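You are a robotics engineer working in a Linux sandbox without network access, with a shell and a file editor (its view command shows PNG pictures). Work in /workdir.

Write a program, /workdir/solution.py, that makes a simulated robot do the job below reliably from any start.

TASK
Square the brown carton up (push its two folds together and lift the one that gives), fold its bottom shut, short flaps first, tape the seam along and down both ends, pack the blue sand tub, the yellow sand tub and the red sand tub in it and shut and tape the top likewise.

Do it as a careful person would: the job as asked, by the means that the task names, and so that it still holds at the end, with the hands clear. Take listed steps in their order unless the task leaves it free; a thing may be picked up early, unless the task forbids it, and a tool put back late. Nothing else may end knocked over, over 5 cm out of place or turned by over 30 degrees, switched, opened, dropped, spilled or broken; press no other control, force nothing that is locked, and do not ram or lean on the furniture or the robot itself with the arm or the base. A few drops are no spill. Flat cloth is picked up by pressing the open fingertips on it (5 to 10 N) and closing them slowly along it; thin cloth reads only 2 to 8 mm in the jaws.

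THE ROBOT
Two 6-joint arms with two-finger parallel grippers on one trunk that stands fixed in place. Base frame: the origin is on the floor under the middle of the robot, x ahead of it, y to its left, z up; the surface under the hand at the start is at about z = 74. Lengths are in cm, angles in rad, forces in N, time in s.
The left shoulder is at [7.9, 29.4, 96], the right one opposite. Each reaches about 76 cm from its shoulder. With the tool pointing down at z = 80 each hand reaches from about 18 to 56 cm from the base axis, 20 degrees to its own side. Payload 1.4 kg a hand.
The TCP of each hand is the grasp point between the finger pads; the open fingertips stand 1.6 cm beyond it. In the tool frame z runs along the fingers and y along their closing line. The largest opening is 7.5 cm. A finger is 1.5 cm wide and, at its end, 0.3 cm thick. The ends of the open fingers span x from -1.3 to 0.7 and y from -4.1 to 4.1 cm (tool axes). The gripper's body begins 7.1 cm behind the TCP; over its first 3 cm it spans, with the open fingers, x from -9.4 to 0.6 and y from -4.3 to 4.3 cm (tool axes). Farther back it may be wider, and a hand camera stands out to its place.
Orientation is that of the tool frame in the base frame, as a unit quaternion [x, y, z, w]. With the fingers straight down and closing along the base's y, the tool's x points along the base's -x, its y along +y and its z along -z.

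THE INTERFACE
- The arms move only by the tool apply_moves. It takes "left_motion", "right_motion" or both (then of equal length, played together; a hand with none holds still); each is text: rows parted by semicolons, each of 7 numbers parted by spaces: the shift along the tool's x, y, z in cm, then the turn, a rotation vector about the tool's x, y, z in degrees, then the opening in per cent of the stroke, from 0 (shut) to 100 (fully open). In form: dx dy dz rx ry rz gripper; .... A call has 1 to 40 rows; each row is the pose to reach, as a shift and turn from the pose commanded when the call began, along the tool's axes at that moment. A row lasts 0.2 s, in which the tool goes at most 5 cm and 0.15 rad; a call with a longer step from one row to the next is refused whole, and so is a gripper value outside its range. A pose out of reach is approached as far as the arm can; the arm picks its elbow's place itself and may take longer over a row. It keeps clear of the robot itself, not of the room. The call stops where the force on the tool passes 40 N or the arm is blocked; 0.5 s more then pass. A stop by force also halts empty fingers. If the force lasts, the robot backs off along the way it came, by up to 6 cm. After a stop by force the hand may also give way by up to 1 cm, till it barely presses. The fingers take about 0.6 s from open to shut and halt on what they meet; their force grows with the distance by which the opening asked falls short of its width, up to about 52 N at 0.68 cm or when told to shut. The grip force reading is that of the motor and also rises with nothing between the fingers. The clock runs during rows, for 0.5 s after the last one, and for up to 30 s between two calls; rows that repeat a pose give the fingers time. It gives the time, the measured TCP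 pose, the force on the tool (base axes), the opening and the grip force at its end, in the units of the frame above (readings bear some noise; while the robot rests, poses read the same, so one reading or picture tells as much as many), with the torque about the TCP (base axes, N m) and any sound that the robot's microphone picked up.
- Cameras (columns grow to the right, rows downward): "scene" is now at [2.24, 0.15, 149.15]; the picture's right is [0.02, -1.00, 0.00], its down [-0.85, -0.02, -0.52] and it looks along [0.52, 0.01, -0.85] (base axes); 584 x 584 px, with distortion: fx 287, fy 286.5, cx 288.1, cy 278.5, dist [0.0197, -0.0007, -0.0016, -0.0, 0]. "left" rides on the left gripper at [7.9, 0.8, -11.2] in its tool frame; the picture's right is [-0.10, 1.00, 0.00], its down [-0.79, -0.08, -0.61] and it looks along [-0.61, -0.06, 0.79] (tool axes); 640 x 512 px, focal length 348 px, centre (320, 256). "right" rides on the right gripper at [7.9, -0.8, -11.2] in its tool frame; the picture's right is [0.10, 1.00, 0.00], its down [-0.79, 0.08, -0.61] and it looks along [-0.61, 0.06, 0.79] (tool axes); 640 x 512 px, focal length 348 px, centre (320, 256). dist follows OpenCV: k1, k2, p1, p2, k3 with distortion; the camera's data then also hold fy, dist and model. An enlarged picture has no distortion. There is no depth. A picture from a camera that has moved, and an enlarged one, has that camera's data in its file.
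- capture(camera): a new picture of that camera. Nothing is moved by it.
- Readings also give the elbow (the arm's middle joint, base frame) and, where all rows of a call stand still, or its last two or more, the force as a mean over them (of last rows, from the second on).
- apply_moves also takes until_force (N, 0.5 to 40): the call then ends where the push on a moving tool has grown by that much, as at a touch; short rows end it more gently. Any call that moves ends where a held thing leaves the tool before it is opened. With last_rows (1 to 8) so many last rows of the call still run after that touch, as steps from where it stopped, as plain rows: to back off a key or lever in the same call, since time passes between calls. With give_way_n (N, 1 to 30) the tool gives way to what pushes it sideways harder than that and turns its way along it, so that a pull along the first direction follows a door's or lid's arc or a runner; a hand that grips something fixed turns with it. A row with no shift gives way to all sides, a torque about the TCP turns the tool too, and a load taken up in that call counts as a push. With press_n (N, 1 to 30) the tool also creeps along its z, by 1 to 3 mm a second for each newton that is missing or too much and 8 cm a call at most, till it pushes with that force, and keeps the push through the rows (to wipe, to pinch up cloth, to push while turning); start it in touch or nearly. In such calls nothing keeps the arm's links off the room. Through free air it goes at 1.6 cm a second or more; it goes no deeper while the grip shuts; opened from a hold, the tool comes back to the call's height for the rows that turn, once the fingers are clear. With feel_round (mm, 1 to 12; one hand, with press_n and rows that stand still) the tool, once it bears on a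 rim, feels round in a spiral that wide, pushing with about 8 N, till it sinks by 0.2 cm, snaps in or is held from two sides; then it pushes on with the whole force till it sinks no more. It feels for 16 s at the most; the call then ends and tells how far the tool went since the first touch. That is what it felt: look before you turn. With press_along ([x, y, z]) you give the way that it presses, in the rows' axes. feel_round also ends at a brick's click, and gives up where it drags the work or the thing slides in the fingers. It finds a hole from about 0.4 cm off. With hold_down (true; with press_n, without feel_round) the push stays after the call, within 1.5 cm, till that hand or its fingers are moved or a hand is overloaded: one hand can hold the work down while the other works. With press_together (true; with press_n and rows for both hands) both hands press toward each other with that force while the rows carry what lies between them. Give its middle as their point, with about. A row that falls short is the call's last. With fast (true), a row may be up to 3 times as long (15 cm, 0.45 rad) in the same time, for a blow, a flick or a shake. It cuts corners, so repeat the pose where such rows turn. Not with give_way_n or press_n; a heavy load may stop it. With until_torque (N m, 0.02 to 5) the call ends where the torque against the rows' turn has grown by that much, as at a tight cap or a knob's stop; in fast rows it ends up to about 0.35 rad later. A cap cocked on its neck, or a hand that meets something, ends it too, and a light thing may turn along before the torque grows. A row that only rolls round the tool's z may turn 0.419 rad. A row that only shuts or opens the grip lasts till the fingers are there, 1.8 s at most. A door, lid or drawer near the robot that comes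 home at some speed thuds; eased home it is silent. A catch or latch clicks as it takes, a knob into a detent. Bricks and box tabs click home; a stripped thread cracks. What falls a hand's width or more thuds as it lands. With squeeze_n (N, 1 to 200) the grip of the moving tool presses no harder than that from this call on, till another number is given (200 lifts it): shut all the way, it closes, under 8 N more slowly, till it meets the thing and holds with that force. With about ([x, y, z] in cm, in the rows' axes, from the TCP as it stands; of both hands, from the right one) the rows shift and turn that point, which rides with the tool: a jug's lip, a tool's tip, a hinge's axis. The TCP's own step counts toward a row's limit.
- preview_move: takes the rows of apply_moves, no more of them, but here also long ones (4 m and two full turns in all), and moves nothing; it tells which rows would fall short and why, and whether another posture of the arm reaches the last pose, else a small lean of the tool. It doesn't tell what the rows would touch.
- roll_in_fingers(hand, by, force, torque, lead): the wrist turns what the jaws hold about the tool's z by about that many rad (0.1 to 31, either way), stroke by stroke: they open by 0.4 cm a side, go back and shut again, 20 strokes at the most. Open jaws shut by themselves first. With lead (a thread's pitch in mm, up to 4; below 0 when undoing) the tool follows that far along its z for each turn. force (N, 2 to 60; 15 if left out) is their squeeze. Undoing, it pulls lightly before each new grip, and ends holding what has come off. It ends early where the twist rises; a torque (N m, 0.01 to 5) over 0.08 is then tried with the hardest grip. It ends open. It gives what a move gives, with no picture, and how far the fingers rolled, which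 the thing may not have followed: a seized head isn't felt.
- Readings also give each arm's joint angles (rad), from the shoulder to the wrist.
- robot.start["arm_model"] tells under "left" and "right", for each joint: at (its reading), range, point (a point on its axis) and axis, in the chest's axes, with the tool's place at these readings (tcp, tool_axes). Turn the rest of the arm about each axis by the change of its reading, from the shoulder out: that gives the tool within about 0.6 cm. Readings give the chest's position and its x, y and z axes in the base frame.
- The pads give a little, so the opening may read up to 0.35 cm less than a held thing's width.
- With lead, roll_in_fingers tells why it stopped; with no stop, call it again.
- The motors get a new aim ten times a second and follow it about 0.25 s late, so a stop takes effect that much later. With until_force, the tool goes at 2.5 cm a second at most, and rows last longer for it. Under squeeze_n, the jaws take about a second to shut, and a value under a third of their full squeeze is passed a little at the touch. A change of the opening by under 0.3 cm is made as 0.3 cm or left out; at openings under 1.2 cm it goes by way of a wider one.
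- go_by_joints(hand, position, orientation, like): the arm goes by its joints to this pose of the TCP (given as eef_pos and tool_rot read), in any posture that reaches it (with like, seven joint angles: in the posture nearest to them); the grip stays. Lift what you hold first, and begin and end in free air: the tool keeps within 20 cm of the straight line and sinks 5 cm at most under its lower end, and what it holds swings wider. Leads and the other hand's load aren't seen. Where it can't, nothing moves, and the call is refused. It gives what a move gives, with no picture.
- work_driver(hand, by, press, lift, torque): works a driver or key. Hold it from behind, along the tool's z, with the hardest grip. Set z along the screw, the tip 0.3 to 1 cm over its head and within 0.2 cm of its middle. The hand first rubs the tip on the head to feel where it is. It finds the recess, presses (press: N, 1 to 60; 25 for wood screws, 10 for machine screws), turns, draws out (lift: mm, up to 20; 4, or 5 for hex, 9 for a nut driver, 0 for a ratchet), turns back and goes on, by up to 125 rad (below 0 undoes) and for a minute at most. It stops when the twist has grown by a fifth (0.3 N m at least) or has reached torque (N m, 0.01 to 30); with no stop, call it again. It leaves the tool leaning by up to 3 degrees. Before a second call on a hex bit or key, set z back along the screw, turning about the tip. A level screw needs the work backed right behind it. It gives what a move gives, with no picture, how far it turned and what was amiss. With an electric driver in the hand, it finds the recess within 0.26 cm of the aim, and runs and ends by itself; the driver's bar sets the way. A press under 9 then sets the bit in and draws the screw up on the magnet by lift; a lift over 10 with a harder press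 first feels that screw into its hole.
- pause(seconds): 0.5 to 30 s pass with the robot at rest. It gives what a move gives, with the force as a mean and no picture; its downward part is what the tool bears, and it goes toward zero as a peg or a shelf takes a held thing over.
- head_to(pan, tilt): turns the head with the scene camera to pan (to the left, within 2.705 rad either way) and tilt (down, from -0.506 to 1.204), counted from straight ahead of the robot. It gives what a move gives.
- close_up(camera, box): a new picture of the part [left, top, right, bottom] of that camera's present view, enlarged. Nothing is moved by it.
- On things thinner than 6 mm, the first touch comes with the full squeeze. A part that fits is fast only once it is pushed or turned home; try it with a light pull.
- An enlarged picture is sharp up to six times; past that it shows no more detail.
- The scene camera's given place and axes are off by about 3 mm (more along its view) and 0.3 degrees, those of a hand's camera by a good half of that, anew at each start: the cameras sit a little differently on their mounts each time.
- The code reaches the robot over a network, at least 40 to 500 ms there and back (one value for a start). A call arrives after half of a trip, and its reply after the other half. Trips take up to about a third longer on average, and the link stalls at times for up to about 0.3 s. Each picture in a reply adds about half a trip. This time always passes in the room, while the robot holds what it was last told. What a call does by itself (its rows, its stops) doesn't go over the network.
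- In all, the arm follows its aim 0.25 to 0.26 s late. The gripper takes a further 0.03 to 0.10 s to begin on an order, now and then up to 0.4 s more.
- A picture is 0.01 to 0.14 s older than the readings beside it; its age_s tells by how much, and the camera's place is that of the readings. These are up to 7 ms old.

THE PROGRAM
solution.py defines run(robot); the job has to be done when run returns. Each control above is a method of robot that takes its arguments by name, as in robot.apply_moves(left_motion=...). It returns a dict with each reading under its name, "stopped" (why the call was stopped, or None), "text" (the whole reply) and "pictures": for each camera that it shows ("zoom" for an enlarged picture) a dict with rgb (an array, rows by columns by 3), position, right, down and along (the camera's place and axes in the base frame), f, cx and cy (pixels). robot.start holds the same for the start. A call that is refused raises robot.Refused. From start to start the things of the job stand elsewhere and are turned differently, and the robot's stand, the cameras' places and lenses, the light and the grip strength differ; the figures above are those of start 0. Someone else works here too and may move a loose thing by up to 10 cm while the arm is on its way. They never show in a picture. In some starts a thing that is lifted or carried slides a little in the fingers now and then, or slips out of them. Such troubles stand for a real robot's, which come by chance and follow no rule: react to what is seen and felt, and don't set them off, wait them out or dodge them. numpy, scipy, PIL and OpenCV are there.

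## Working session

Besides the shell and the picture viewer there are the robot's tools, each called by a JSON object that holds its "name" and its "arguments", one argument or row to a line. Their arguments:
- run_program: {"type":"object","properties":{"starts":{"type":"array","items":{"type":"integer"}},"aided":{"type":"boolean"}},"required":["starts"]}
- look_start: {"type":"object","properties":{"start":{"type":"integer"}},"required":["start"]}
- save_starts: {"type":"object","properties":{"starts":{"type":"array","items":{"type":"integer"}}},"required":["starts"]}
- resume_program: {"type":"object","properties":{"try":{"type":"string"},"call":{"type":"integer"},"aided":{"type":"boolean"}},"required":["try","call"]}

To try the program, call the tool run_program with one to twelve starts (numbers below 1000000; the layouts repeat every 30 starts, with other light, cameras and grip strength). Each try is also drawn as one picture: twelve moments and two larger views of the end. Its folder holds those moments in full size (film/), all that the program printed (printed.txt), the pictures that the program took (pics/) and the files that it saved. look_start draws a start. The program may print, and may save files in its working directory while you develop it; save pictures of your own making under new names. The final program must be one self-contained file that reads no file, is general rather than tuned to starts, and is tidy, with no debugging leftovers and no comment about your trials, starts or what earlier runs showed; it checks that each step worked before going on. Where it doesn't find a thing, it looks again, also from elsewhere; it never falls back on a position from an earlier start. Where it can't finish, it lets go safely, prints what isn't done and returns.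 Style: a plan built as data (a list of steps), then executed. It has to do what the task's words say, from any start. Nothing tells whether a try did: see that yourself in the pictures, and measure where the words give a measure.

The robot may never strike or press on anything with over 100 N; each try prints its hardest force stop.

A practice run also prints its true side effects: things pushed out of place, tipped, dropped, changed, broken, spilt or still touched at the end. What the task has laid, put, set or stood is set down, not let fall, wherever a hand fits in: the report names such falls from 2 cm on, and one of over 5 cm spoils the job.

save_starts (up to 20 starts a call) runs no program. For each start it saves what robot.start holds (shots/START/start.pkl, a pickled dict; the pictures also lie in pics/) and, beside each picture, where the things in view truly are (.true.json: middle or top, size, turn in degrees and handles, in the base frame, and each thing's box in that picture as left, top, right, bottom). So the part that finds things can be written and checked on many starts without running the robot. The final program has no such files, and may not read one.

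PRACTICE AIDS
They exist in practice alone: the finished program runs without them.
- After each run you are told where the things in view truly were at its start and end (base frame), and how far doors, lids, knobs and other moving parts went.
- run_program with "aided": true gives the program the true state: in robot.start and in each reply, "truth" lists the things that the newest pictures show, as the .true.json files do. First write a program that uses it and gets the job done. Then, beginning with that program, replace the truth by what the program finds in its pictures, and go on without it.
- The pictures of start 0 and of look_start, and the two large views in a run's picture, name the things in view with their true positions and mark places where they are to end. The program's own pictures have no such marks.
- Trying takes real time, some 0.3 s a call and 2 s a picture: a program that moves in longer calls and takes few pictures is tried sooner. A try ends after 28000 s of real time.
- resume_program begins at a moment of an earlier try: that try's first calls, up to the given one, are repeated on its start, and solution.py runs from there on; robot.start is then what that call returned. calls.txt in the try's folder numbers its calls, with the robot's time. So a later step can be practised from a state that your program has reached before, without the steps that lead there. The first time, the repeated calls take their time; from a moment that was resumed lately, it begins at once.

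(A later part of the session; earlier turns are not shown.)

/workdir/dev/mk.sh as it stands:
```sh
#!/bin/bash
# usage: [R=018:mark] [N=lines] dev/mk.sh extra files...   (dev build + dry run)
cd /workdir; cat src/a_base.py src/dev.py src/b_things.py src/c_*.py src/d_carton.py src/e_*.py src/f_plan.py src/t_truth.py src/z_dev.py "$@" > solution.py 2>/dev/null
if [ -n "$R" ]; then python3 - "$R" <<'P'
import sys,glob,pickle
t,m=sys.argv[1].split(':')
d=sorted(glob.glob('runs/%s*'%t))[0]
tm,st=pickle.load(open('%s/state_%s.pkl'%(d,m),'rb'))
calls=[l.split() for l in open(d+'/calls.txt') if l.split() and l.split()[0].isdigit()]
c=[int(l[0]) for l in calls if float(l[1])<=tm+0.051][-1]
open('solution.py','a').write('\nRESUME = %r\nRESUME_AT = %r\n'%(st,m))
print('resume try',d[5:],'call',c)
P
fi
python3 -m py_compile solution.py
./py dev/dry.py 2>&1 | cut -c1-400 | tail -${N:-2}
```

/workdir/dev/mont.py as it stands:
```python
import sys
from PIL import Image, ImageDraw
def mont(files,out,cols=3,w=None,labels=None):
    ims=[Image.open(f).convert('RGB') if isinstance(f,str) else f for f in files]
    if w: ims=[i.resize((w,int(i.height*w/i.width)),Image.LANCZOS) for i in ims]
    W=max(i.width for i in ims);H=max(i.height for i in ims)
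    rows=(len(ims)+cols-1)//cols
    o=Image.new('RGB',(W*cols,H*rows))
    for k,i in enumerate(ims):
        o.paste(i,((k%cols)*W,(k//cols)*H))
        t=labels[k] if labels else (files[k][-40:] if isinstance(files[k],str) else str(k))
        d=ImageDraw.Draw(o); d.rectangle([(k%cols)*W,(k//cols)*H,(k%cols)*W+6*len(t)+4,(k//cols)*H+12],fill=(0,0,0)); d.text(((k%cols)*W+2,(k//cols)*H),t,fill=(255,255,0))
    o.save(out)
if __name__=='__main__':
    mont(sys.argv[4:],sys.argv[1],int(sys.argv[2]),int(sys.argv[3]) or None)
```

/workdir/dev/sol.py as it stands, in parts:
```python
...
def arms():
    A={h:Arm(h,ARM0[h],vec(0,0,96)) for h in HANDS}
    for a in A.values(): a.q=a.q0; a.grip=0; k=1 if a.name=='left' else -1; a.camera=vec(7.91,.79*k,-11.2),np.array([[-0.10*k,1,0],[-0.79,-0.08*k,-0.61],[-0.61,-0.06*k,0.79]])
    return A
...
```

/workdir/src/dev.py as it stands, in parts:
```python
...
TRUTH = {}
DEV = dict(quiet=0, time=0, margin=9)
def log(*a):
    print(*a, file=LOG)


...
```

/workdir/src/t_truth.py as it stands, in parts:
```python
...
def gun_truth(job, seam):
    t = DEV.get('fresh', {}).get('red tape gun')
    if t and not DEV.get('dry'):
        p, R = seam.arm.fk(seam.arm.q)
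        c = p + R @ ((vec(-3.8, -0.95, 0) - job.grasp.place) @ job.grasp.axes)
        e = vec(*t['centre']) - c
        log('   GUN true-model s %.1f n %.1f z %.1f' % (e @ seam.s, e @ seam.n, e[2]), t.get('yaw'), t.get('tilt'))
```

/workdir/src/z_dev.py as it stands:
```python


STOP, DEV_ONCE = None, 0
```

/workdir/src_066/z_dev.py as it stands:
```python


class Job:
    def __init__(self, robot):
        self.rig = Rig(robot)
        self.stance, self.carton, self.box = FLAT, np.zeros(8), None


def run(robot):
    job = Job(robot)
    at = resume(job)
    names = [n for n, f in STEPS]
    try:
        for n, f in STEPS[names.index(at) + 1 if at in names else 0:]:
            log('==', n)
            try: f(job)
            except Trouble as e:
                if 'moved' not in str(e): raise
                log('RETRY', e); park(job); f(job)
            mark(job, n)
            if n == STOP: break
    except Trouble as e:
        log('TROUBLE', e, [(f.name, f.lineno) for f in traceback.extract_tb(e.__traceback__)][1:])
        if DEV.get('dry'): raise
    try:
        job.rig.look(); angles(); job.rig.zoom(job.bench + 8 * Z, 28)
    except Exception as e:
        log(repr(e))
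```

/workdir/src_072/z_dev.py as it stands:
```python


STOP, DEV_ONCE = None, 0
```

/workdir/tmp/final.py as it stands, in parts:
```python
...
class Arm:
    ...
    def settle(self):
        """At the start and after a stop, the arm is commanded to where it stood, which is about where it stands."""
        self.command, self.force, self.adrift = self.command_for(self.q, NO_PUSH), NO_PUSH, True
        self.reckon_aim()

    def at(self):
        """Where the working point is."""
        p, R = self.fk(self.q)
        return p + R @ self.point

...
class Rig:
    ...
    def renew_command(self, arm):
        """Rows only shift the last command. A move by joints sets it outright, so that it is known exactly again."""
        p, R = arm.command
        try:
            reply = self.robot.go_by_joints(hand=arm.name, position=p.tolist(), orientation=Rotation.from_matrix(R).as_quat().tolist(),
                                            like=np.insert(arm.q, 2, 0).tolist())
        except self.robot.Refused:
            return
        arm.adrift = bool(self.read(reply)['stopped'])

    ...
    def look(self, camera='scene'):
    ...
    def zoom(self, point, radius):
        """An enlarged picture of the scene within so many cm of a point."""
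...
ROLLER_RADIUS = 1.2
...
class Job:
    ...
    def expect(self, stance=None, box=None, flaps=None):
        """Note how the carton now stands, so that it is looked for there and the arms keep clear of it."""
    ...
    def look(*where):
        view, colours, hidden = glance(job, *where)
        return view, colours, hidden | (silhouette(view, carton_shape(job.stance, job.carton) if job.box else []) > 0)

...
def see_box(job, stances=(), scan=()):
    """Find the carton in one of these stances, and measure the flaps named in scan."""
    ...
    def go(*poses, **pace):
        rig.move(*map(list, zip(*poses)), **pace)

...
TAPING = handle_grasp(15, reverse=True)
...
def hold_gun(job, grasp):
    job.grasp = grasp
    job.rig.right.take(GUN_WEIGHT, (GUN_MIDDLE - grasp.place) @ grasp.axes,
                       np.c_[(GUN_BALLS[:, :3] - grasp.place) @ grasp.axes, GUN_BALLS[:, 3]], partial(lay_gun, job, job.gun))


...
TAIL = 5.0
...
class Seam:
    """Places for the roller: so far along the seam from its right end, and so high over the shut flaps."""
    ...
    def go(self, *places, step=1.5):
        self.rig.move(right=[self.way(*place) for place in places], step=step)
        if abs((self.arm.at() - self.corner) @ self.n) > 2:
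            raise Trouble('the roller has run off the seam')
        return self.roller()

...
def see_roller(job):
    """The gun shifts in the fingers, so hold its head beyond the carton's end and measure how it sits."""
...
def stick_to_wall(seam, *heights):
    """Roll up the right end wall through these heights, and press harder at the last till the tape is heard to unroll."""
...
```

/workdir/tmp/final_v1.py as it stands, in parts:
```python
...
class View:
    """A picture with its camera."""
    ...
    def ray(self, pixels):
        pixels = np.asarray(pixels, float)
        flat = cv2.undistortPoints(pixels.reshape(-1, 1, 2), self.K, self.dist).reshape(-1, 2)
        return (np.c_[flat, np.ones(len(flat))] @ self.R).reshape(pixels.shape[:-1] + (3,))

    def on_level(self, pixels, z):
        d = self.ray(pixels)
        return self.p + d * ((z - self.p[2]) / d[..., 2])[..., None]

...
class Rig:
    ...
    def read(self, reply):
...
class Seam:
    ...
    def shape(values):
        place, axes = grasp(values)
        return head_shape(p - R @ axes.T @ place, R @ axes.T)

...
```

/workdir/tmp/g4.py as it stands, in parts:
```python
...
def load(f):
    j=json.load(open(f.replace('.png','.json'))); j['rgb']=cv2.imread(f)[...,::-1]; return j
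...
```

```bash
cd /workdir; cat dev/lg.sh; W=170 dev/lg.sh 105_start138 12 13 | head -90; grep -n "TROUBLE\|ROLLER" runs/105_start13*/log.txt | cut -c1-200
```

```text
#!/bin/bash
# compact log of a run: dev/lg.sh 069[_start5] [from-step] [to-step]
cd /workdir; f=$(ls -d runs/$1*|head -1)/log.txt
awk -v a=${2:-0} -v b=${3:-99} '/^==/{n=$2} n>=a&&n<=b' $f | grep -v '^   F \|^MARK\|(22.0 42.0 97.0)\|(20.0 -50.0 97.0)' | sed 's/\([ =]\)-0\.0\b/\10/g; s/\([ (]\)-\?0\.0\([ )]\)/\10\2/g' | awk '/^   BOX/{b=$0; if(last=="B"){skip=1;next}} /^   ANG/{if(skip){skip=0;next}} /^==/{print;last="B";next} {last="";print}' | cut -c1-${W:-220}
== 12 tape the bottom
   GUN 53.4 -44.1 yaw 53.0 misfit 0.06
   SEEN red tape gun  (51.8 -47.7) err (0 0.2) 0.0
t537 r (48.0 -55.5 83.4) e(0.2 0 0.1) w6.0 
   HAND gun [11 11 11 12 11 11 11 11 11] (-0.2 -0.2 -0.2 0.1 -0.2 -0.2 -0.2 -0.2 -0.2)
t538 r (49.3 -54.2 76.6) e(0.1 -0.3 0.2) w6.0 
t539 r (49.3 -54.2 76.6) e(0.1 0 0.1) w2.2 
t541 r (49.3 -54.2 80.6) e(0 0.4 -0.4) w2.2 
t548 l (41.6 -13.8 98.7) e(0 0.1 0.2) w7.5 
   CONFIRM (0 0.0 0 0) misfit 0.07 gain 0.00
t550 l (41.6 -13.8 95.6) e(0.2 0 0.2) w7.5 
   TILT 39
t553 l (41.6 -13.8 92.0) e(0.3 -0.1 -0.4) F(2.5 -2.6 -12.0)lag 6.0*1.00 w2.9 
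   ANG Bbf=90 Btf=1 Bw=93 fbf=90 ftf=1 lbf=90 ltf=0 lw=87 rbf=91 rtf=-0 rw=88 [42.0, -25.8, 86.6] -45.0 90
   BOX bottom up (47.8 -20.2 135.1 88.2 90.0 90.0 90.0 90.0) misfit 0.04 err (0.2 0.4 0) yaw -0.2 skew 87
   ANG Bbf=90 Btf=1 Bw=93 fbf=90 ftf=1 lbf=90 ltf=0 lw=87 rbf=91 rtf=-0 rw=88 [42.0, -25.8, 86.6] -45.0 90
t561 r (59.8 -32.1 90.0) e(0 0.2 0.2) w2.2 
   ROLLER (0.2 0 0.5) misfit 0.11
   GUN true-model s 0.2 n -0.2 z 0.2 172.0 90
t564 (-3.0 -5.0) -> s -3.09 z -5.19 n -0.09  
t565 (-1.8 -5.0 0 2.5) -> s -1.41 z -5.07 n -0.03  
t566 (-1.4 -5.0 0 4.0) -> s -1.28 z -5.10 n -0.06  rip
t567 (-1.3 -3.4 0 4.0) -> s -1.30 z -3.84 n -0.17  rip
t568 (-1.3 -2.0 0 4.0) -> s -1.26 z -2.33 n -0.20  rip
t569 (-1.3 -1.2 0 4.0) -> s -1.26 z -1.33 n -0.22  
t571 (1.7 1.2) -> s 1.50 z 1.28 n 0.01  
t572 (1.7 0.5 0 0.5 6.0) -> s 1.83 z 0.53 n -0.10  rip
t574 (7.2 0.5 0 0.5 6.0) -> s 6.63 z 0.56 n 0.03  rip
t576 l (40.7 -12.9 95.6) e(0.2 0.1 -0.2) w0.0 
t579 l (47.6 -11.3 95.2) e(0.1 0.2 0.4) w0.0 
t580 l (47.6 -11.3 91.7) e(0.1 0 1.0) w0.0 
t582 l (47.7 -11.3 92.7) e(0 0.2 -0.5) F(0 0.0 -12.0)lag 8.4*1.00 w0.0 
   ANG Bbf=90 Btf=1 Bw=93 fbf=90 ftf=1 lbf=90 ltf=0 lw=87 rbf=91 rtf=-0 rw=87 [42.0, -25.8, 86.6] -45.0 90
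t583 (11.0 0.5 -18.3 0.3 6.0) -> s 10.77 z 0.65 n 0.37  rip
t585 (15.3 0.7 -36.7 0.3 6.0) -> s 14.95 z 0.73 n 0.15  rip
t587 (19.6 0.7 -55.0 0.3 6.0) -> s 19.77 z 0.83 n 0.21  rip
   ANG Bbf=90 Btf=1 Bw=93 fbf=90 ftf=1 lbf=90 ltf=0 lw=87 rbf=91 rtf=-0 rw=87 [42.0, -25.8, 86.6] -45.0 90
   GUN true-model s 0.6 n -0.8 z 0 -44.0 90
t588 (20.1 0.8 -55.0 0 4.5) -> s 19.95 z 0.90 n 0.15  
t588 (20.6 0.8 -55.0 0 4.5) -> s 20.27 z 0.90 n 0.04  
t589 (21.1 0.8 -55.0 0 4.5) -> s 20.67 z 0.90 n -0.03  rip
t590 (21.6 0.8 -55.0 0 4.5) -> s 21.15 z 0.89 n -0.10  
t591 (22.1 0.8 -55.0 0 4.5) -> s 21.59 z 0.88 n -0.10  
t592 (22.6 0.8 -55.0 0 4.5) -> s 23.46 z -0.48 n -0.12  
t593 (23.5 -1.6 -55.0 -2.0 1.5) -> s 23.19 z -2.13 n -0.50  
t594 (23.2 -1.6 -55.0 -4.0 1.0) -> s 22.99 z -2.10 n -0.57  rip
t596 (23.0 -5.1 -55.0 -4.0) -> s 22.96 z -4.65 n -0.03  rip
   ANG Bbf=90 Btf=1 Bw=93 fbf=90 ftf=1 lbf=90 ltf=0 lw=87 rbf=91 rtf=-0 rw=87 [42.2, -25.8, 86.6] -44.0 90
   GUN true-model s 0.9 n -0.6 z -0.2 -44.0 90
t597 (23.0 -5.1 -46.0 -2.5) -> s 22.92 z -4.69 n 0.22  
t597 (23.0 -5.1 -41.0 -2.5) -> s 23.01 z -4.68 n 0.34  snap
t598 (24.5 -5.1 -46.0) -> s 24.44 z -5.06 n -0.21  
t601 l (49.8 -9.2 95.7) e(0.1 0 0.4) w0.0 
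t608 (26.0 2.8 -46.0) -> s 26.02 z 2.69 n 0.22  
t617 r (54.2 -48.1 106.0) e(-0.1 0 0.2) w2.2 
t620 r (48.7 -54.4 82.1) e(0.1 0.1 0.1) w2.2 
t621 r (48.7 -54.4 77.6) e(0.1 0 0.4) w2.2 
t624 r (48.8 -54.5 76.6) e(0.1 0 0.2) w6.0 
t625 r (47.7 -55.9 83.9) e(0.1 0.1 -0.3) w6.0 
   BOX bottom up (47.9 -20.3 135.7 86.3 90.0 90.0 90.0 90.0) misfit 0.04 err (0.1 0.2 0) yaw 0.1 skew 87
   ANG Bbf=90 Btf=1 Bw=93 fbf=90 ftf=1 lbf=90 ltf=0 lw=87 rbf=91 rtf=-0 rw=87 [42.2, -25.8, 86.6] -44.0 90
   COVER [66. 71. 73. 77.]
   COVER [19. 21. 22. 28.]
== 13 turn the carton back
t639 l (32.9 -10.7 91.2) e(-0.2 0.3 -0.2) w0.0 
t644 r (53.5 -35.8 90.3) e(-0.4 -0.2 -0.1) w0.0 
   CONFIRM (0 0.0 0 0.4) misfit 0.05 gain 0.00
t647 l (37.6 -14.4 87.6) e(-0.1 0 0.2) F(3.6 -3.5 0)lag 4.5*1.00 w0.0 r (54.1 -30.6 87.6) e(0.2 -0.4 0) F(-3.6 3.5 0)lag 3.1*1.00 w0.0 
   WALLS [11.6 12. ]
t648 l (37.5 -14.3 87.6) e(-0.1 -0.1 0.2) F(3.6 -3.5 0)lag 4.5*1.00 w0.0 r (54.4 -30.9 87.6) e(-0.1 -0.2 0) F(-3.6 3.5 0)lag 2.7*1.00 w0.0 
t651 l (41.6 -9.3 87.6) e(-0.6 -0.1 0) F(0.6 -5.0 0)lag 3.7*1.00 w0.0 r (44.5 -32.8 87.6) e(0.2 -0.1 0) F(-0.6 5.0 0)lag 2.8*1.00 w0.0 
   CARTON (47.0 -20.2 86.6) yaw 103 roll -0 pitch -180 a 87
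   BOX bottom up (47.2 -19.8 103.2 87.9 90.0 90.0 90.0 90.0) misfit 0.04 err (0.2 0.3 0) yaw -0.3 skew 87
   ANG Bbf=90 Btf=1 Bw=93 fbf=90 ftf=1 lbf=90 ltf=0 lw=87 rbf=91 rtf=-0 rw=87 [39.5, -21.6, 86.6] -77.0 90
t653 l (42.8 -8.9 87.6) e(-0.5 0 0) F(0.1 -5.0 0)lag 3.5*1.00 w0.0 r (43.2 -32.5 87.6) e(0.1 -0.1 -0.1) F(-0.1 5.0 0)lag 2.6*1.00 w0.0 
   CARTON (47.2 -20.3 86.7) yaw 97 roll 0 pitch 180 a 87
t655 l (42.1 -2.9 91.2) e(0.4 -0.1 -0.4) w0.0 r (40.4 -35.8 91.7) e(-0.1 0 -0.2) w0.0 
   BOX bottom up (47.6 -20.1 96.2 87.2 90.0 90.0 90.0 90.0) misfit 0.04 err (0.2 0.3 0) yaw -0.2 skew 88
   ANG Bbf=90 Btf=1 Bw=93 fbf=90 ftf=1 lbf=90 ltf=0 lw=87 rbf=91 rtf=-0 rw=87 [39.7, -20.9, 86.6] -83.0 90
runs/105_start137/log.txt:274:   ROLLER (-1.3 -0.3 0.2) misfit 0.09
runs/105_start137/log.txt:624:   ROLLER (0.0 -0.3 0.7) misfit 0.06
runs/105_start138/log.txt:274:   ROLLER (0.2 0.0 0.5) misfit 0.11
runs/105_start138/log.txt:623:   ROLLER (0.1 -0.3 1.0) misfit 0.08
```

```bash
cd /workdir; grep -h "ROLLER" runs/09[5-9]*/log.txt runs/10*/log.txt | awk '{print $2,$3,$4,$6}' | tr -d '()' | sort -n | awk '{printf "%s/%s/%s ", $1,$2,$3} END{print ""}'; grep -H "TROUBLE" runs/09[5-9]*/log.txt runs/10*/log.txt | cut -c1-150
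```

```text
-29.8/-0.0/0.0 -15.0/-0.7/0.7 -5.5/-0.1/0.8 -5.3/-0.9/0.5 -4.9/-0.7/0.4 -3.2/-0.3/0.5 -3.1/-0.1/0.7 -2.9/-0.5/0.6 -2.3/-0.4/0.8 -2.2/-0.3/0.6 -2.0/-0.6/0.6 -1.9/-0.5/0.2 -1.6/-0.4/0.6 -1.5/-0.4/0.2 -1.5/-0.6/0.1 -1.4/-0.3/0.3 -1.3/-0.3/0.2 -1.3/-0.3/0.3 -1.3/-0.5/0.3 -1.2/-0.6/0.4 -1.0/-0.3/0.0 -1.0/-0.4/0.2 -1.0/-1.0/1.0 -0.8/-0.3/0.2 -0.7/-0.4/0.1 -0.7/-0.4/0.3 -0.7/-0.5/0.0 -0.6/-0.4/0.2 -0.6/-0.4/0.4 -0.6/-0.6/0.4 -0.5/-0.2/0.1 -0.5/-0.5/-0.0 -0.5/-0.6/0.3 -0.4/-0.1/0.2 -0.4/-0.3/-0.1 -0.4/-0.4/0.1 -0.4/-0.4/0.2 -0.4/-0.4/0.4 -0.4/-0.5/0.4 -0.3/-0.2/0.2 -0.3/-0.3/0.4 -0.3/-0.5/0.5 -0.3/-0.9/0.7 -0.3/0.2/0.3 -0.2/-0.2/-0.1 -0.2/-0.2/0.6 -0.2/-0.2/0.7 -0.2/-0.4/-0.1 -0.2/-0.5/0.5 -0.1/-0.3/0.3 -0.0/-0.3/0.0 -0.0/-0.5/0.2 -0.0/-0.6/0.7 0.0/-0.2/0.2 0.0/-0.3/0.7 0.1/-0.3/1.0 0.1/-0.4/0.5 0.1/-0.4/0.5 0.2/-0.2/0.6 0.2/0.0/0.5 0.3/-0.2/0.7 0.3/-0.3/0.2 0.3/-0.3/0.3 0.3/-0.8/0.1 0.3/-1.7/0.4 0.4/-0.2/0.7 0.4/-0.4/0.3 0.4/-0.6/0.2 0.5/-0.3/0.2 0.5/-0.4/0.8 0.5/-0.4/0.9 0.5/-0.5/0.7 0.5/-0.6/0.3 0.6/-0.4/0.1 0.6/-0.4/0.4 0.6/-0.5/0.3 0.6/-0.5/0.5 0.6/-0.9/0.4 0.7/-0.2/0.9 0.7/-0.5/0.3 0.7/-0.5/0.5 0.7/-0.6/0.4 0.8/-0.7/0.9 0.9/-0.4/0.8 0.9/-0.5/0.6 0.9/-0.6/1.0 1.0/-0.2/0.4 1.0/-0.4/0.7 1.0/-0.5/0.2 1.0/-0.5/0.7 1.0/-0.7/0.4 1.1/-0.4/0.4 1.1/-0.4/0.9 1.1/-0.5/0.5 1.1/-0.6/0.3 1.2/-0.2/0.7 1.2/-0.3/0.6 1.2/-0.5/0.4 1.2/-0.5/0.7 1.2/-0.6/0.5 1.3/-0.2/0.8 1.3/-0.4/0.2 1.3/-0.6/0.6 1.3/-0.6/0.9 1.3/-0.8/0.6 1.4/-0.7/0.6 1.4/-0.8/0.3 1.5/-0.4/0.5 1.5/-0.4/0.7 1.5/-0.6/0.8 1.5/-0.7/0.5 1.5/-0.8/0.9 1.6/-0.6/0.7 1.7/-0.3/0.6 1.7/-0.6/0.7 1.8/-0.5/0.6 1.8/-0.5/0.6 1.8/-0.7/0.7 
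runs/095_start26/log.txt:TROUBLE a move was stopped: stopped in row 9 (right hand): the held thing left the tool; the commanded pose is now the measur
runs/096_start28/log.txt:TROUBLE a move was stopped: stopped in row 1 (right hand): the held thing left the tool; the commanded pose is now the measur
runs/096_start35/log.txt:TROUBLE the tape gun has slipped in the fingers [('tape', 2125), ('see_roller', 2041)]
runs/096_start41/log.txt:TROUBLE a move was stopped: stopped in row 5 (right hand): the held thing left the tool; the commanded pose is now the measur
runs/096_start53/log.txt:TROUBLE a move was stopped: stopped in row 1 (right hand): the held thing left the tool; the commanded pose is now the measur
runs/097_start33/log.txt:TROUBLE a move was stopped: stopped in row 5 (right hand): the held thing left the tool; the commanded pose is now the measur
runs/097_start34/log.txt:TROUBLE the tub has been moved [('pack', 1826), ('fetch_tub', 1811), ('take_tub', 1745), ('find_tub', 1734)]
runs/097_start36/log.txt:TROUBLE the carton has been moved [('calibrate', 1273), ('confirm_box', 1204)]
runs/097_start36/log.txt:TROUBLE the carton has been moved [('calibrate', 1273), ('confirm_box', 1204)]
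runs/098_start40/log.txt:TROUBLE the red tub is not found [('pack', 1825), ('see_tub', 1109), ('search', 1033), ('search', 1029), ('find', 1104)]
runs/098_start40/log.txt:TROUBLE the red tub is not found [('pack', 1825), ('see_tub', 1109), ('search', 1033), ('search', 1029), ('find', 1104)]
runs/098_start40/log.txt:TROUBLE the red tub is not found [('pack', 1825), ('see_tub', 1109), ('search', 1033), ('search', 1029), ('find', 1104)]
runs/098_start40/log.txt:TROUBLE the red tub is not found [('pack', 1825), ('see_tub', 1109), ('search', 1033), ('search', 1029), ('find', 1104)]
runs/099_start40/log.txt:TROUBLE the tub has been moved [('pack', 1853), ('fetch_tub', 1841), ('take_tub', 1772), ('find_tub', 1762)]
runs/099_start40/log.txt:TROUBLE the tub has been moved [('pack', 1853), ('fetch_tub', 1841), ('take_tub', 1772), ('find_tub', 1762)]
runs/100_start55/log.txt:TROUBLE the tub has been moved [('pack', 1853), ('fetch_tub', 1838), ('take_tub', 1772), ('find_tub', 1762)]
runs/100_start57/log.txt:TROUBLE the tub has been moved [('pack', 1853), ('fetch_tub', 1838), ('take_tub', 1772), ('find_tub', 1762)]
runs/100_start66/log.txt:TROUBLE the right hand has missed the red tub [('pack', 1853), ('fetch_tub', 1838), ('take_tub', 1776)]
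runs/101_start60/log.txt:TROUBLE a move was stopped: stopped in row 4 (left hand): the held thing left the tool; the commanded pose is now the measure
runs/101_start69/log.txt:TROUBLE a move was stopped: stopped in row 4 (left hand): the held thing left the tool; the commanded pose is now the measure
```

```bash
cd /workdir; grep -l "ROLLER (-15" runs/*/log.txt; f=$(grep -l "ROLLER (-15" runs/*/log.txt | head -1); grep -A12 "ROLLER (-15" $f | cut -c1-150
cat > tmp/x1.py <<'P'
STOP, DEV_ONCE = None, 1
_resume = resume
def resume(job):
    k = _resume(job)
    if DEV.get('dry'): return 99
    rig = job.rig
    rig.right.grip, rig.left.grip = 0.0, 40.0
    del rig.blocks['gun']
    hold_gun(job, TAPING)
    for arm in rig.arms.values():
        arm.settle(); arm.adrift = False
    job.expect(flaps=(90, 90, 90, 90))
    see_box(job)
    log(TRUTH.get('red tape gun'), rig.right.width)
    seam = Seam(job); gun_truth(job, seam)
    rig.look('right')
    see_roller(job)
    seam = Seam(job)
    gun_truth(job, seam)
    def snap():
        rig.zoom(seam.arm.at() + 5 * Z, 13); gun_truth(job, seam); rig.look('right'); log(TRUTH.get('red tape gun'), np.round(seam.arm.q, 2))
    seam.go((-4, -TAIL), (-3, -TAIL)); snap()
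    seam.go((-ROLLER_RADIUS - 0.6, -TAIL, 0, 2.5)); snap()
    stick_to_wall(seam, -TAIL); snap()
    return 99
P
R=105_start138:11 dev/mk.sh tmp/x1.py
```

```text
runs/101_start72/log.txt
   ROLLER (-15.0 -0.7 0.7) misfit 0.10
   GUN true-model s 0.1 n 0.2 z 0.2 50.0 105
t691 (-3.0 -5.0) -> s -3.13 z -5.17 n 0.13  
t693 (-1.8 -5.0 0.0 2.5) -> s -1.56 z -5.13 n -0.00  rip
t694 (-1.6 -5.0 0.0 4.0) -> s -1.35 z -5.10 n -0.15  
t696 (-1.3 -3.4 0.0 4.0) -> s -1.32 z -3.13 n -0.18  rip
t697 (-1.3 -2.0 0.0 4.0) -> s -1.30 z -1.70 n -0.17  rip
t698 (-1.3 -1.2 0.0 4.0) -> s -1.30 z -1.07 n -0.17  
t701 (1.7 1.2) -> s 1.48 z 1.13 n 0.11  
t703 (1.7 0.5 0.0 0.5 6.0) -> s 2.07 z 0.47 n -0.31  rip
t705 (7.2 0.5 0.0 0.5 6.0) -> s 6.73 z 0.48 n 0.03  rip
t708 l (40.9 -8.7 95.6) e(0.2 -0.2 -0.1) w0.0 
t710 l (47.9 -7.0 95.2) e(0.1 -0.2 0.2) w0.0 
resume try 105_start138 call 249
The carton is packed and taped.
DRY OK arms gap 99.0 time 0 cpu 0.0
```

{"name": "resume_program", "arguments": {
  "try": "104_start138",
  "call": 268,
  "aided": true
}}

```text
start 138: the program ran to its end; ended at 565 s after 17 calls; force stops 0; side effects: sand carton back bottom is still touched; sand carton front bottom is still touched; tape gun is still touched; picture: runs/106_start138/film.png
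truly, at the start (base frame, cm): blue sand tub middle [46.9, 14.5, 76.5], turned -98.0 degrees; brown carton inside top [42.9, -18.3, 81.8], turned -89.0 degrees; yellow sand tub middle [51.4, 5.8, 76.5], turned -61.0 degrees; red sand tub middle [56.1, 14.5, 76.5], turned -92.0 degrees; brown carton left bottom flap middle [38.9, -14.8, 74.8], turned to 0.0 degrees (shut 90.0, open 0.0); brown carton front bottom flap middle [38.5, -18.3, 74.2], turned to 0.0 degrees (shut 90.0, open 0.0); brown carton left wall middle [47.3, -14.7, 74.8], turned to 2.0 degrees (shut 90.0, open 0.0); brown carton back bottom flap middle [38.7, -33.3, 75.1], turned to 0.0 degrees (shut 90.0, open 0.0); brown carton back wall middle [47.6, -33.2, 75.1], turned to 178.0 degrees (shut 90.0, open 0.0); brown carton left top flap middle [55.8, -14.6, 74.8], turned to 0.0 degrees (shut 90.0, open 0.0); brown carton front top flap middle [56.3, -18.1, 74.2], turned to 0.0 degrees (shut 90.0, open 0.0); brown carton back top flap middle [56.4, -33.1, 75.1], turned to 0.0 degrees (shut 90.0, open 0.0); folded yellow t-shirt middle [51.8, 35.8, 77.1], turned -89.0 degrees; folded yellow t-shirt middle [52.9, 35.1, 75.0], turned -91.0 degrees; order tray middle [51.7, 10.6, 74.6], turned -80.0 degrees
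truly, at the end (base frame, cm): brown carton middle [41.8, -25.9, 86.6], turned -46.0 degrees; blue sand tub middle [46.9, 14.5, 76.5], turned -98.0 degrees; yellow sand tub middle [51.4, 5.8, 76.5], turned -61.0 degrees; red sand tub middle [56.1, 14.5, 76.5], turned -92.0 degrees; brown carton left bottom flap middle [42.4, -15.6, 91.3], turned to 90.1 degrees (shut 90.0, open 0.0); brown carton left wall middle [39.9, -12.7, 86.6], turned to 87.5 degrees (shut 90.0, open 0.0); red tape gun middle [59.4, -34.3, 101.6], turned 89.0 degrees; brown carton front bottom flap middle [44.5, -23.2, 91.7], turned to 90.2 degrees (shut 90.0, open 0.0); brown carton back bottom flap middle [50.6, -18.4, 91.7], turned to 90.3 degrees (shut 90.0, open 0.0); brown carton left top flap middle [39.9, -12.7, 78.1], turned to 0.0 degrees (shut 90.0, open 0.0); brown carton right bottom flap middle [52.7, -26.1, 91.3], turned to 90.2 degrees (shut 90.0, open 0.0); brown carton front top flap middle [41.8, -25.8, 77.8], turned to 0.6 degrees (shut 90.0, open 0.0); brown carton right wall middle [55.3, -28.9, 86.6], turned to 87.5 degrees (shut 90.0, open 0.0); order tray middle [51.7, 10.6, 74.6], turned -80.0 degrees; green fabric paint middle [78.0, -37.0, 77.9], turned -90.0 degrees
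truly, parts that move: brown carton left bottom flap turns from 90 (shut) to 0 (open) degrees: 0 at the start, 0 to 144.4 on the way, 90.1 at the end; brown carton front bottom flap turns from 90 (shut) to 0 (open) degrees: 0 at the start, -35 to 90.2 on the way, 90.2 at the end; brown carton left wall turns from 90 (shut) to 0 (open) degrees: 2 at the start, 2 to 135 on the way, 87.5 at the end; brown carton back bottom flap turns from 90 (shut) to 0 (open) degrees: 0 at the start, -19.4 to 90.3 on the way, 90.3 at the end; brown carton back wall turns from 90 (shut) to 0 (open) degrees: 178 at the start, 45 to 178 on the way, 92.5 at the end; brown carton left top flap turns from 90 (shut) to 0 (open) degrees: 0 at the start, 0 to 0 on the way, 0 at the end; brown carton front top flap turns from 90 (shut) to 0 (open) degrees: 0 at the start, -1.7 to 5 on the way, 0.6 at the end; brown carton back top flap turns from 90 (shut) to 0 (open) degrees: 0 at the start, 0 to 4.1 on the way, 1.3 at the end
The carton is packed and taped.
```

```bash
cd /workdir; cat runs/106_start138/log.txt | cut -c1-420; ls runs/106_start138/pics runs/106_start138; ./py dev/mont.py tmp/m.png 4 450 runs/106_start138/roller*.jpg $(ls runs/106_start138/pics/*.png | tail -8)
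```

```text
   BOX bottom up (47.7 -20.5 133.5 87.3 90.0 90.0 90.0 90.0) misfit 0.04 err (0.1 0.3 0.0) yaw -0.1 skew 88
   ANG Bbf=90 Btf=1 Bw=92 fbf=90 ftf=1 lbf=90 ltf=0 lw=88 rbf=90 rw=88 [41.8, -25.9, 86.6] -46.0 90
{'name': 'red tape gun', 'centre': [62.3, -36.9, 101.4], 'size': [30.7, 12.5, 5.8], 'yaw': -180.0, 'tilt': 87, 'foot_top_z': [85.6, 117.2], 'handles': [[61.9, -35.7, 110.8]]} 2.19
   GUN true-model s 0.3 n -0.9 z -0.6 -180.0 87
t560 r (59.3 -32.7 90.0) e(-0.1 -0.2 -0.3) w2.2 
   ROLLER (3.0 -1.0 0.2) misfit 0.12
   GUN true-model s 0.3 n -0.5 z 0.3 -169.0 87
t563 (-3.0 -5.0) -> s -3.18 z -4.97 n -0.32  
   GUN true-model s 0.2 n -0.7 z 0.2 113.0 91
{'name': 'red tape gun', 'centre': [60.4, -35.2, 101.4], 'size': [30.7, 12.5, 5.8], 'yaw': 113.0, 'tilt': 91, 'foot_top_z': [85.9, 117.0], 'handles': [[59.3, -34.2, 110.8]]} [-0.32  0.38  1.43  0.14  0.52 -0.42]
t564 (-1.8 -5.0 0.0 2.5) -> s -1.51 z -4.77 n -0.27  rip
   GUN true-model s 0.0 n -0.8 z 0.3 97.0 91
{'name': 'red tape gun', 'centre': [59.4, -34.3, 101.6], 'size': [30.7, 12.5, 5.8], 'yaw': 97.0, 'tilt': 91, 'foot_top_z': [86.1, 117.2], 'handles': [[58.2, -33.4, 111.0]]} [-0.31  0.33  1.51  0.1   0.52 -0.4 ]
t565 (-1.5 -5.0 0.0 4.0) -> s -1.35 z -4.91 n -0.25  
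   GUN true-model s -0.1 n -0.8 z 0.4 89.0 91
{'name': 'red tape gun', 'centre': [59.4, -34.3, 101.6], 'size': [30.7, 12.5, 5.8], 'yaw': 89.0, 'tilt': 91, 'foot_top_z': [86.0, 117.1], 'handles': [[58.2, -33.3, 111.0]]} [-0.31  0.33  1.52  0.09  0.52 -0.39]
runs/106_start138:
box_0557.jpg
calls.txt
film
film.png
log.txt
pics
printed.txt
roller_0561.jpg
solution.py

runs/106_start138/pics:
310_zoom.json
310_zoom.png
312_scene.json
312_scene.png
313_scene.json
313_scene.png
314_zoom.json
314_zoom.png
315_right.json
315_right.png
318_zoom.json
318_zoom.png
320_zoom.json
320_zoom.png
321_right.json
321_right.png
323_zoom.json
323_zoom.png
324_right.json
324_right.png
326_zoom.json
326_zoom.png
327_right.json
327_right.png
```

View /workdir/tmp/m.png

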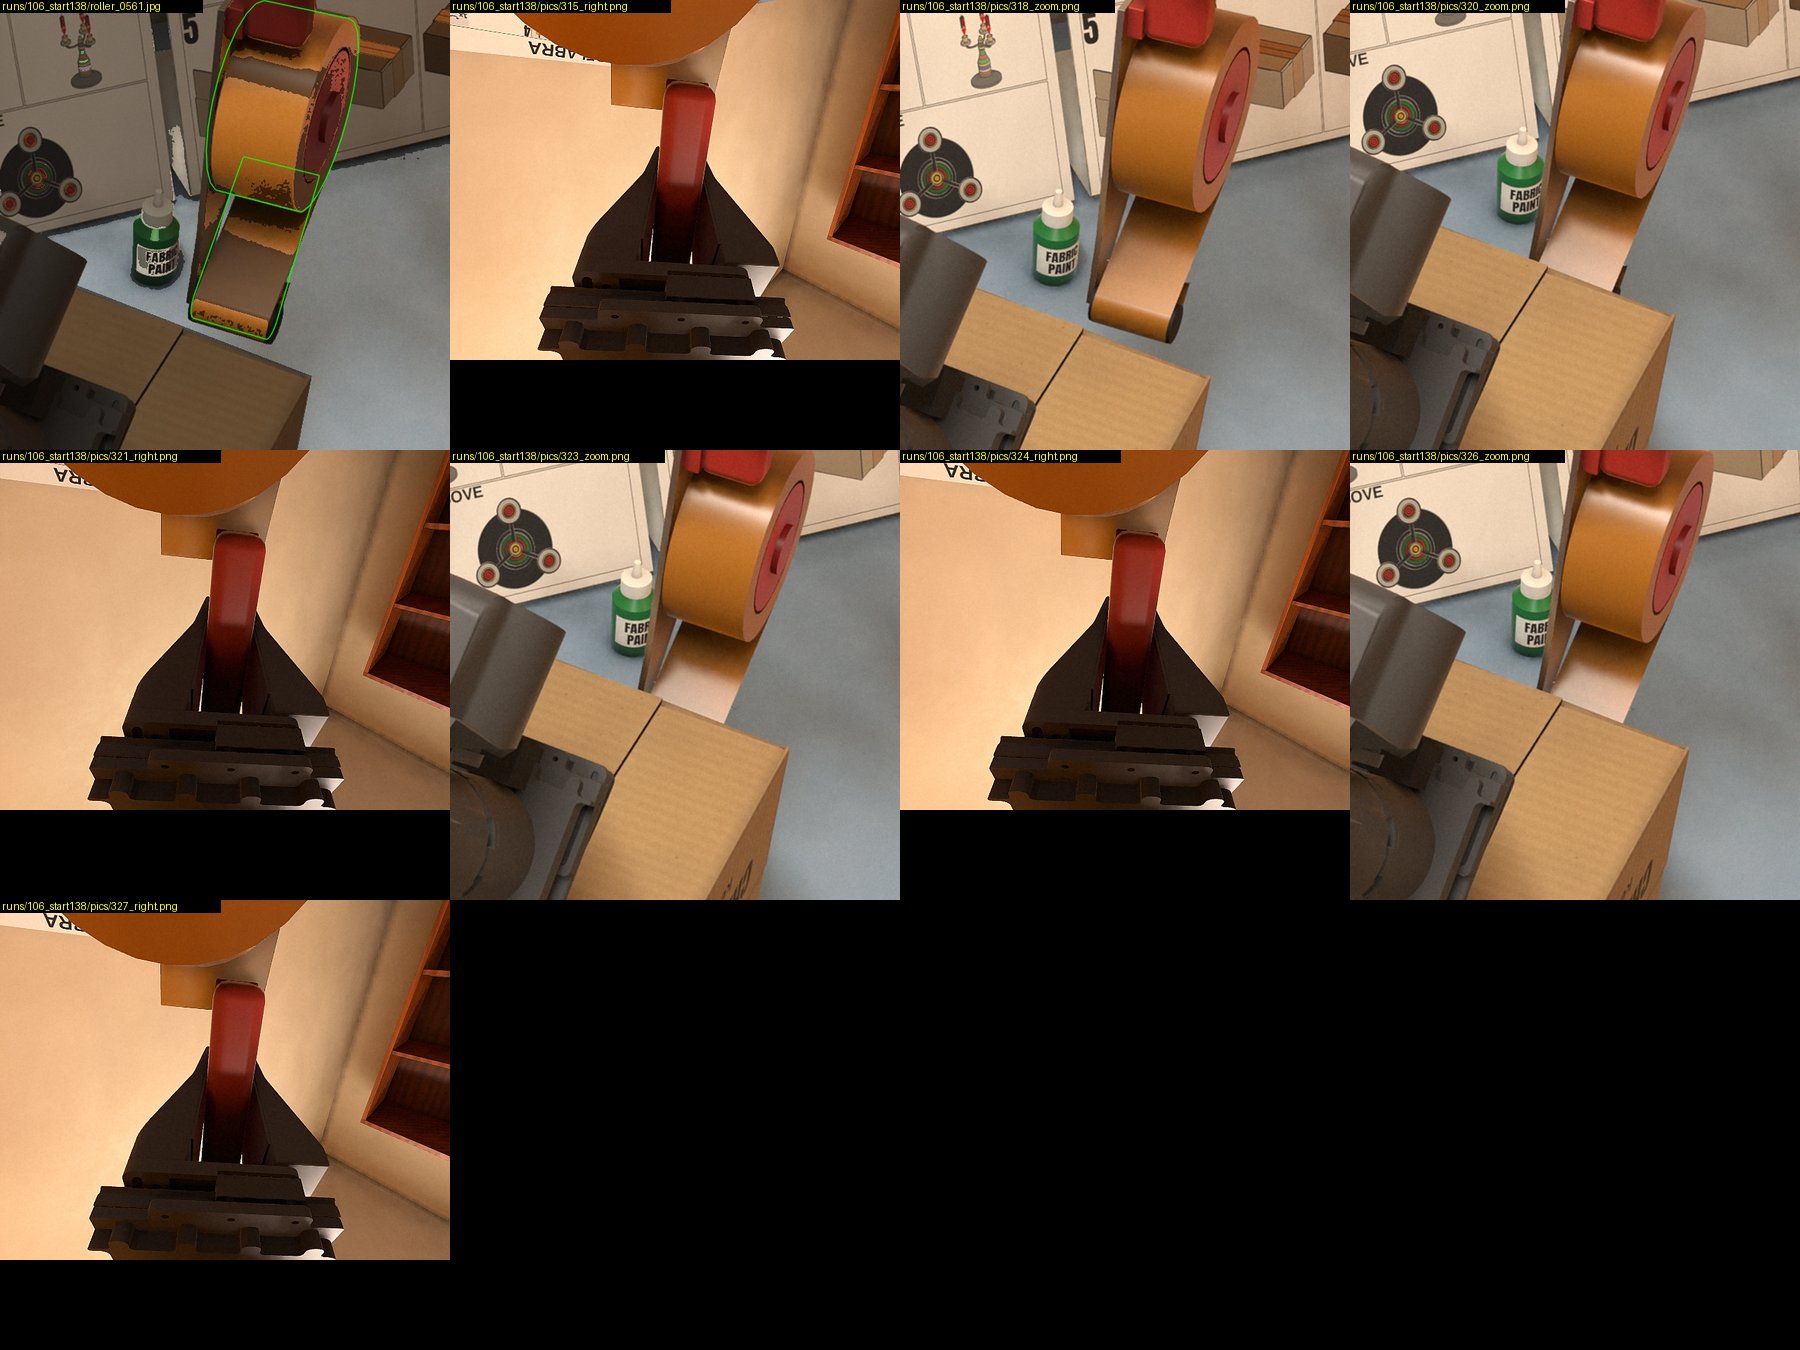

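```bash
cd /workdir; head -3 runs/104_start138/calls.txt; grep -n go_by runs/104_start13*/calls.txt runs/103_start1*/calls.txt runs/105*/calls.txt | awk -F: '{printf "%s %s; ", substr($1,6,12), $3}' | sed 's/ go_by_joints//g'; echo; paste <(awk '$1+0>0{printf "%s %.1f %s\n",$1,$2-p,$4; p=$2}' runs/104_start138/calls.txt | sed -n 100,270p) <(awk '$1+0>0{printf "%s %.1f %s\n",$1,$2-p,$4; p=$2}' runs/105_start138/calls.txt | sed -n 100,270p) | awk '{d=$2-$5; if (d>0.35||d<-0.35||$3!=$6) print}'
```

```text
1 3.0 s apply_moves
2 3.8 s go_by_joints
3 9.3 s apply_moves
104_start132 2 3.8 s; 104_start132 4 11.6 s; 104_start133 2 5.0 s; 104_start133 4 11.3 s; 104_start134 2 5.6 s; 104_start134 4 12.8 s; 104_start135 2 4.0 s; 104_start135 4 10.9 s; 104_start136 2 5.2 s; 104_start136 4 12.2 s; 104_start137 2 6.5 s; 104_start137 4 13.3 s; 104_start137 270 566.3 s; 104_start137 272 571.4 s; 104_start138 2 3.8 s; 104_start138 4 10.1 s; 104_start138 358 712.5 s; 104_start138 371 723.4 s; 104_start139 2 6.0 s; 104_start139 4 13.9 s; 104_start139 387 792.0 s; 104_start139 450 929.6 s; 104_start139 562 1171.5 s; 104_start139 586 1192.8 s; 103_start120 2 5.8 s; 103_start120 4 14.1 s; 103_start121 2 5.0 s; 103_start121 4 11.9 s; 103_start122 2 6.4 s; 103_start122 4 13.1 s; 103_start123 2 4.4 s; 103_start123 4 12.1 s; 103_start123 304 731.6 s; 103_start123 306 737.5 s; 103_start123 698 1617.9 s; 103_start124 2 5.1 s; 103_start124 4 11.7 s; 103_start125 2 4.3 s; 103_start125 4 13.1 s; 103_start126 2 6.5 s; 103_start126 4 12.8 s; 103_start127 2 6.8 s; 103_start127 4 14.0 s; 103_start128 2 5.0 s; 103_start128 4 11.7 s; 103_start129 2 5.3 s; 103_start129 4 11.7 s; 103_start130 2 3.9 s; 103_start130 4 10.7 s; 103_start131 2 3.8 s; 103_start131 4 9.1 s; 105_start137 2 6.5 s; 105_start137 4 13.3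 s; 105_start138 2 3.8 s; 105_start138 4 10.1 s; 
102 1.4 apply_moves	102 1.0 apply_moves
117 1.3 apply_moves	117 3.6 apply_moves
118 3.0 apply_moves	118 1.4 apply_moves
119 1.4 apply_moves	119 2.8 apply_moves
120 0.7 apply_moves	120 1.4 apply_moves
125 1.2 apply_moves	125 0.7 apply_moves
126 1.7 apply_moves	126 1.2 apply_moves
128 7.2 apply_moves	128 1.5 apply_moves
129 6.7 pause	129 7.3 apply_moves
130 2.1 apply_moves	130 6.5 pause
132 8.8 apply_moves	132 2.6 apply_moves
133 1.1 apply_moves	133 8.8 apply_moves
134 3.4 apply_moves	134 1.5 apply_moves
135 0.0 capture	135 3.4 apply_moves
136 0.1 close_up	136 0.1 capture
137 1.1 capture	137 0.1 close_up
138 0.1 close_up	138 1.2 capture
139 5.7 apply_moves	139 0.1 close_up
140 0.1 close_up	140 6.4 apply_moves
141 1.8 apply_moves	141 0.0 close_up
143 2.8 apply_moves	143 1.6 apply_moves
144 3.8 apply_moves	144 2.5 apply_moves
145 1.5 apply_moves	145 3.8 apply_moves
146 1.0 apply_moves	146 1.6 apply_moves
147 5.0 apply_moves	147 0.9 apply_moves
148 0.1 capture	148 5.1 apply_moves
149 0.1 close_up	149 0.0 capture
150 1.0 capture	150 0.1 close_up
151 0.1 close_up	151 1.0 capture
152 7.5 apply_moves	152 0.1 close_up
153 0.1 close_up	153 8.0 apply_moves
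154 1.7 apply_moves	154 0.1 close_up
156 6.1 apply_moves	156 1.4 apply_moves
157 1.0 apply_moves	157 6.0 apply_moves
158 4.0 apply_moves	158 1.0 apply_moves
159 2.6 apply_moves	159 4.0 apply_moves
160 2.0 apply_moves	160 2.6 apply_moves
161 7.2 apply_moves	161 1.8 apply_moves
162 5.6 apply_moves	162 7.4 apply_moves
163 0.2 capture	163 5.6 apply_moves
164 0.1 close_up	164 0.1 capture
165 0.6 capture	165 0.1 close_up
166 0.2 close_up	166 0.7 capture
167 6.5 apply_moves	167 0.1 close_up
168 5.6 apply_moves	168 6.6 apply_moves
169 0.1 close_up	169 5.7 apply_moves
170 1.0 apply_moves	170 0.0 close_up
187 10.5 pause	187 1.0 apply_moves
188 3.2 apply_moves	188 10.6 pause
189 5.8 apply_moves	189 3.2 apply_moves
191 0.1 capture	191 5.6 apply_moves
192 0.1 close_up	192 0.0 capture
193 0.7 capture	193 0.1 close_up
194 0.1 close_up	194 0.9 capture
195 6.5 apply_moves	195 0.1 close_up
196 0.0 close_up	196 6.5 apply_moves
197 1.7 apply_moves	197 0.1 close_up
199 6.8 apply_moves	199 1.6 apply_moves
200 8.6 pause	200 6.8 apply_moves
201 3.6 apply_moves	201 8.6 pause
202 5.0 apply_moves	202 3.5 apply_moves
203 0.0 capture	203 5.0 apply_moves
204 0.1 close_up	204 0.1 capture
205 0.8 capture	205 0.1 close_up
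206 0.1 close_up	206 0.8 capture
207 5.9 apply_moves	207 0.2 close_up
208 0.1 close_up	208 5.9 apply_moves
209 1.6 apply_moves	209 0.1 close_up
211 6.8 apply_moves	211 1.4 apply_moves
212 8.6 pause	212 6.8 apply_moves
213 3.6 apply_moves	213 8.6 pause
214 5.3 apply_moves	214 3.6 apply_moves
215 0.1 capture	215 5.2 apply_moves
216 0.1 close_up	216 0.1 capture
217 0.7 capture	217 0.1 close_up
218 0.1 close_up	218 0.8 capture
219 6.4 apply_moves	219 0.1 close_up
220 0.1 capture	220 6.0 apply_moves
221 1.4 apply_moves	221 0.0 capture
224 3.5 apply_moves	224 1.3 apply_moves
225 1.6 apply_moves	225 2.8 apply_moves
226 0.7 apply_moves	226 1.6 apply_moves
228 1.1 apply_moves	228 0.7 apply_moves
230 4.8 apply_moves	230 1.2 apply_moves
231 0.1 capture	231 4.8 apply_moves
232 0.1 close_up	232 0.0 capture
233 0.2 capture	233 0.1 close_up
234 0.1 close_up	234 0.3 capture
235 0.2 capture	235 0.1 close_up
236 0.1 close_up	236 0.2 capture
237 5.9 apply_moves	237 0.1 close_up
238 3.0 apply_moves	238 6.0 apply_moves
239 0.0 close_up	239 3.3 apply_moves
240 3.1 apply_moves	240 0.1 close_up
241 0.9 apply_moves	241 3.0 apply_moves
242 2.9 apply_moves	242 0.8 apply_moves
243 0.1 capture	243 3.0 apply_moves
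244 0.1 close_up	244 0.3 capture
245 1.2 apply_moves	245 0.1 close_up
246 2.2 apply_moves	246 1.5 apply_moves
247 6.8 apply_moves	247 2.4 apply_moves
248 4.0 apply_moves	248 6.6 apply_moves
249 0.1 capture	249 3.7 apply_moves
250 0.1 close_up	250 0.1 capture
251 0.5 capture	251 0.3 close_up
252 0.1 close_up	252 0.6 capture
253 0.5 capture	253 0.1 close_up
254 0.1 close_up	254 0.7 capture
255 5.7 apply_moves	255 0.1 close_up
256 0.0 capture	256 5.6 apply_moves
257 1.5 apply_moves	257 0.0 capture
260 7.3 apply_moves	260 1.5 apply_moves
261 0.0 close_up	261 7.4 apply_moves
262 1.5 apply_moves	262 0.1 close_up
263 2.9 apply_moves	263 1.5 apply_moves
264 0.0 capture	264 2.8 apply_moves
265 0.1 close_up	265 0.1 capture
266 8.0 apply_moves	266 0.1 close_up
267 1.0 pause	267 8.2 apply_moves
268 0.1 close_up	268 1.0 pause
269 1.6 apply_moves	269 0.1 close_up
270 1.1 apply_moves	270 1.6 apply_moves
```

```bash
cd /workdir; cat runs/0[7-9]*/log.txt runs/10*/log.txt | grep '^t[0-9]' | sed -E 's/.* w[0-9]\.[0-9] //' | grep -v '^t[0-9]' | sed -E 's/[0-9.-]+/N/g' | cut -c1-200 | sort | uniq -c | sort -rn | head -30; head -c 1500 runs/106_start138/calls.txt | head -3; cat runs/104_start138/pics/305_zoom.json; echo; cat runs/104_start138/pics/441_zoom.json
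```

```text
  26853 
     51 stopped in row N (left hand): the arm was blocked (hand on something outside); the commanded pose is now the measured one
     26 stopped in row N (left hand): the arm was blocked; the commanded pose is now the measured one
     14  right hand out of reach, approached as far as the arm can: row N (row N: the arm would meet the robot's body; short by N cm and N rad)
     10 stopped in row N (right hand): the held thing left the tool; the commanded pose is now the measured one
     10  heard: snap
      4 stopped in row N (right hand): the force on the tool passed its limit at N N (the readings are from after the stop); the commanded pose is now the measured one
      4 stopped in row N (left hand): the held thing left the tool; the commanded pose is now the measured one
      3 stopped in row N (left hand): the force on the tool passed its limit at N N (the readings are from after the stop); the commanded pose is now the measured one
      2  left hand out of reach, approached as far as the arm can: row N (row N: the arm is stretched; short by N cm and N rad)
      1  heard: rip
1 3.0 s apply_moves
2 3.8 s go_by_joints
3 9.3 s apply_moves
{"position": [2.2, -2.49, 149.63], "right": [-0.3439, -0.939, 0.0], "down": [-0.7638, 0.2797, -0.5816], "along": [0.5461, -0.2, -0.8135], "f": 1867.8, "cx": 97.9, "cy": 721.6, "age_s": 0.101}
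{"position": [2.2, -2.49, 149.63], "right": [-0.3439, -0.939, 0.0], "down": [-0.7638, 0.2797, -0.5816], "along": [0.5461, -0.2, -0.8135], "f": 1821.3, "cx": 117.3, "cy": 747.6, "age_s": 0.091}
```

```bash
cd /workdir; cat > tmp/t.py <<'P'
import json,sys,glob,numpy as np,cv2
from PIL import Image
g={'__name__':'lib'}; exec(compile(open('/workdir/tmp/final_v1.py').read(),'s','exec'),g); globals().update(g)
def V(f):
    return View(dict(json.load(open(f[:-4]+'.json')),rgb=np.array(Image.open(f).convert('RGB'))))
D='runs/104_start138/pics/'
for a,b in (('302','305'),('369','372'),('438','441')):
    v=V(D+b+'_zoom.png'); H,W=v.rgb.shape[:2]
    c=np.array([W/2,H/2])
    dist=26*v.K[0,0]/W
    print(b,W,H,'depth',round(dist,1),'centre by depth',np.round(v.p+v.ray(c)*dist,1),'on z95',np.round(v.on_level(c,95.),1))
for f in ('runs/106_start138/pics/318_zoom.png',):
    v=V(f); H,W=v.rgb.shape[:2]; c=np.array([W/2,H/2]); dist=26*v.K[0,0]/W
    print(f,'depth',round(dist,1),np.round(v.p+v.ray(c)*dist,1),np.round(v.on_level(c,95.),1))
P
./py tmp/t.py
```

```text
305 584 584 depth 83.2 centre by depth [ 59.2 -32.6  93.1] on z95 [ 57.3 -31.6  95. ]
372 584 584 depth 82.1 centre by depth [ 58.5 -31.7  93.6] on z95 [ 57.1 -30.9  95. ]
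441 584 584 depth 81.1 centre by depth [ 59.3 -31.7  95.5] on z95 [ 59.8 -31.9  95. ]
runs/106_start138/pics/318_zoom.png depth 82.1 [ 59.6 -32.8  94.7] [ 59.3 -32.6  95. ]
```

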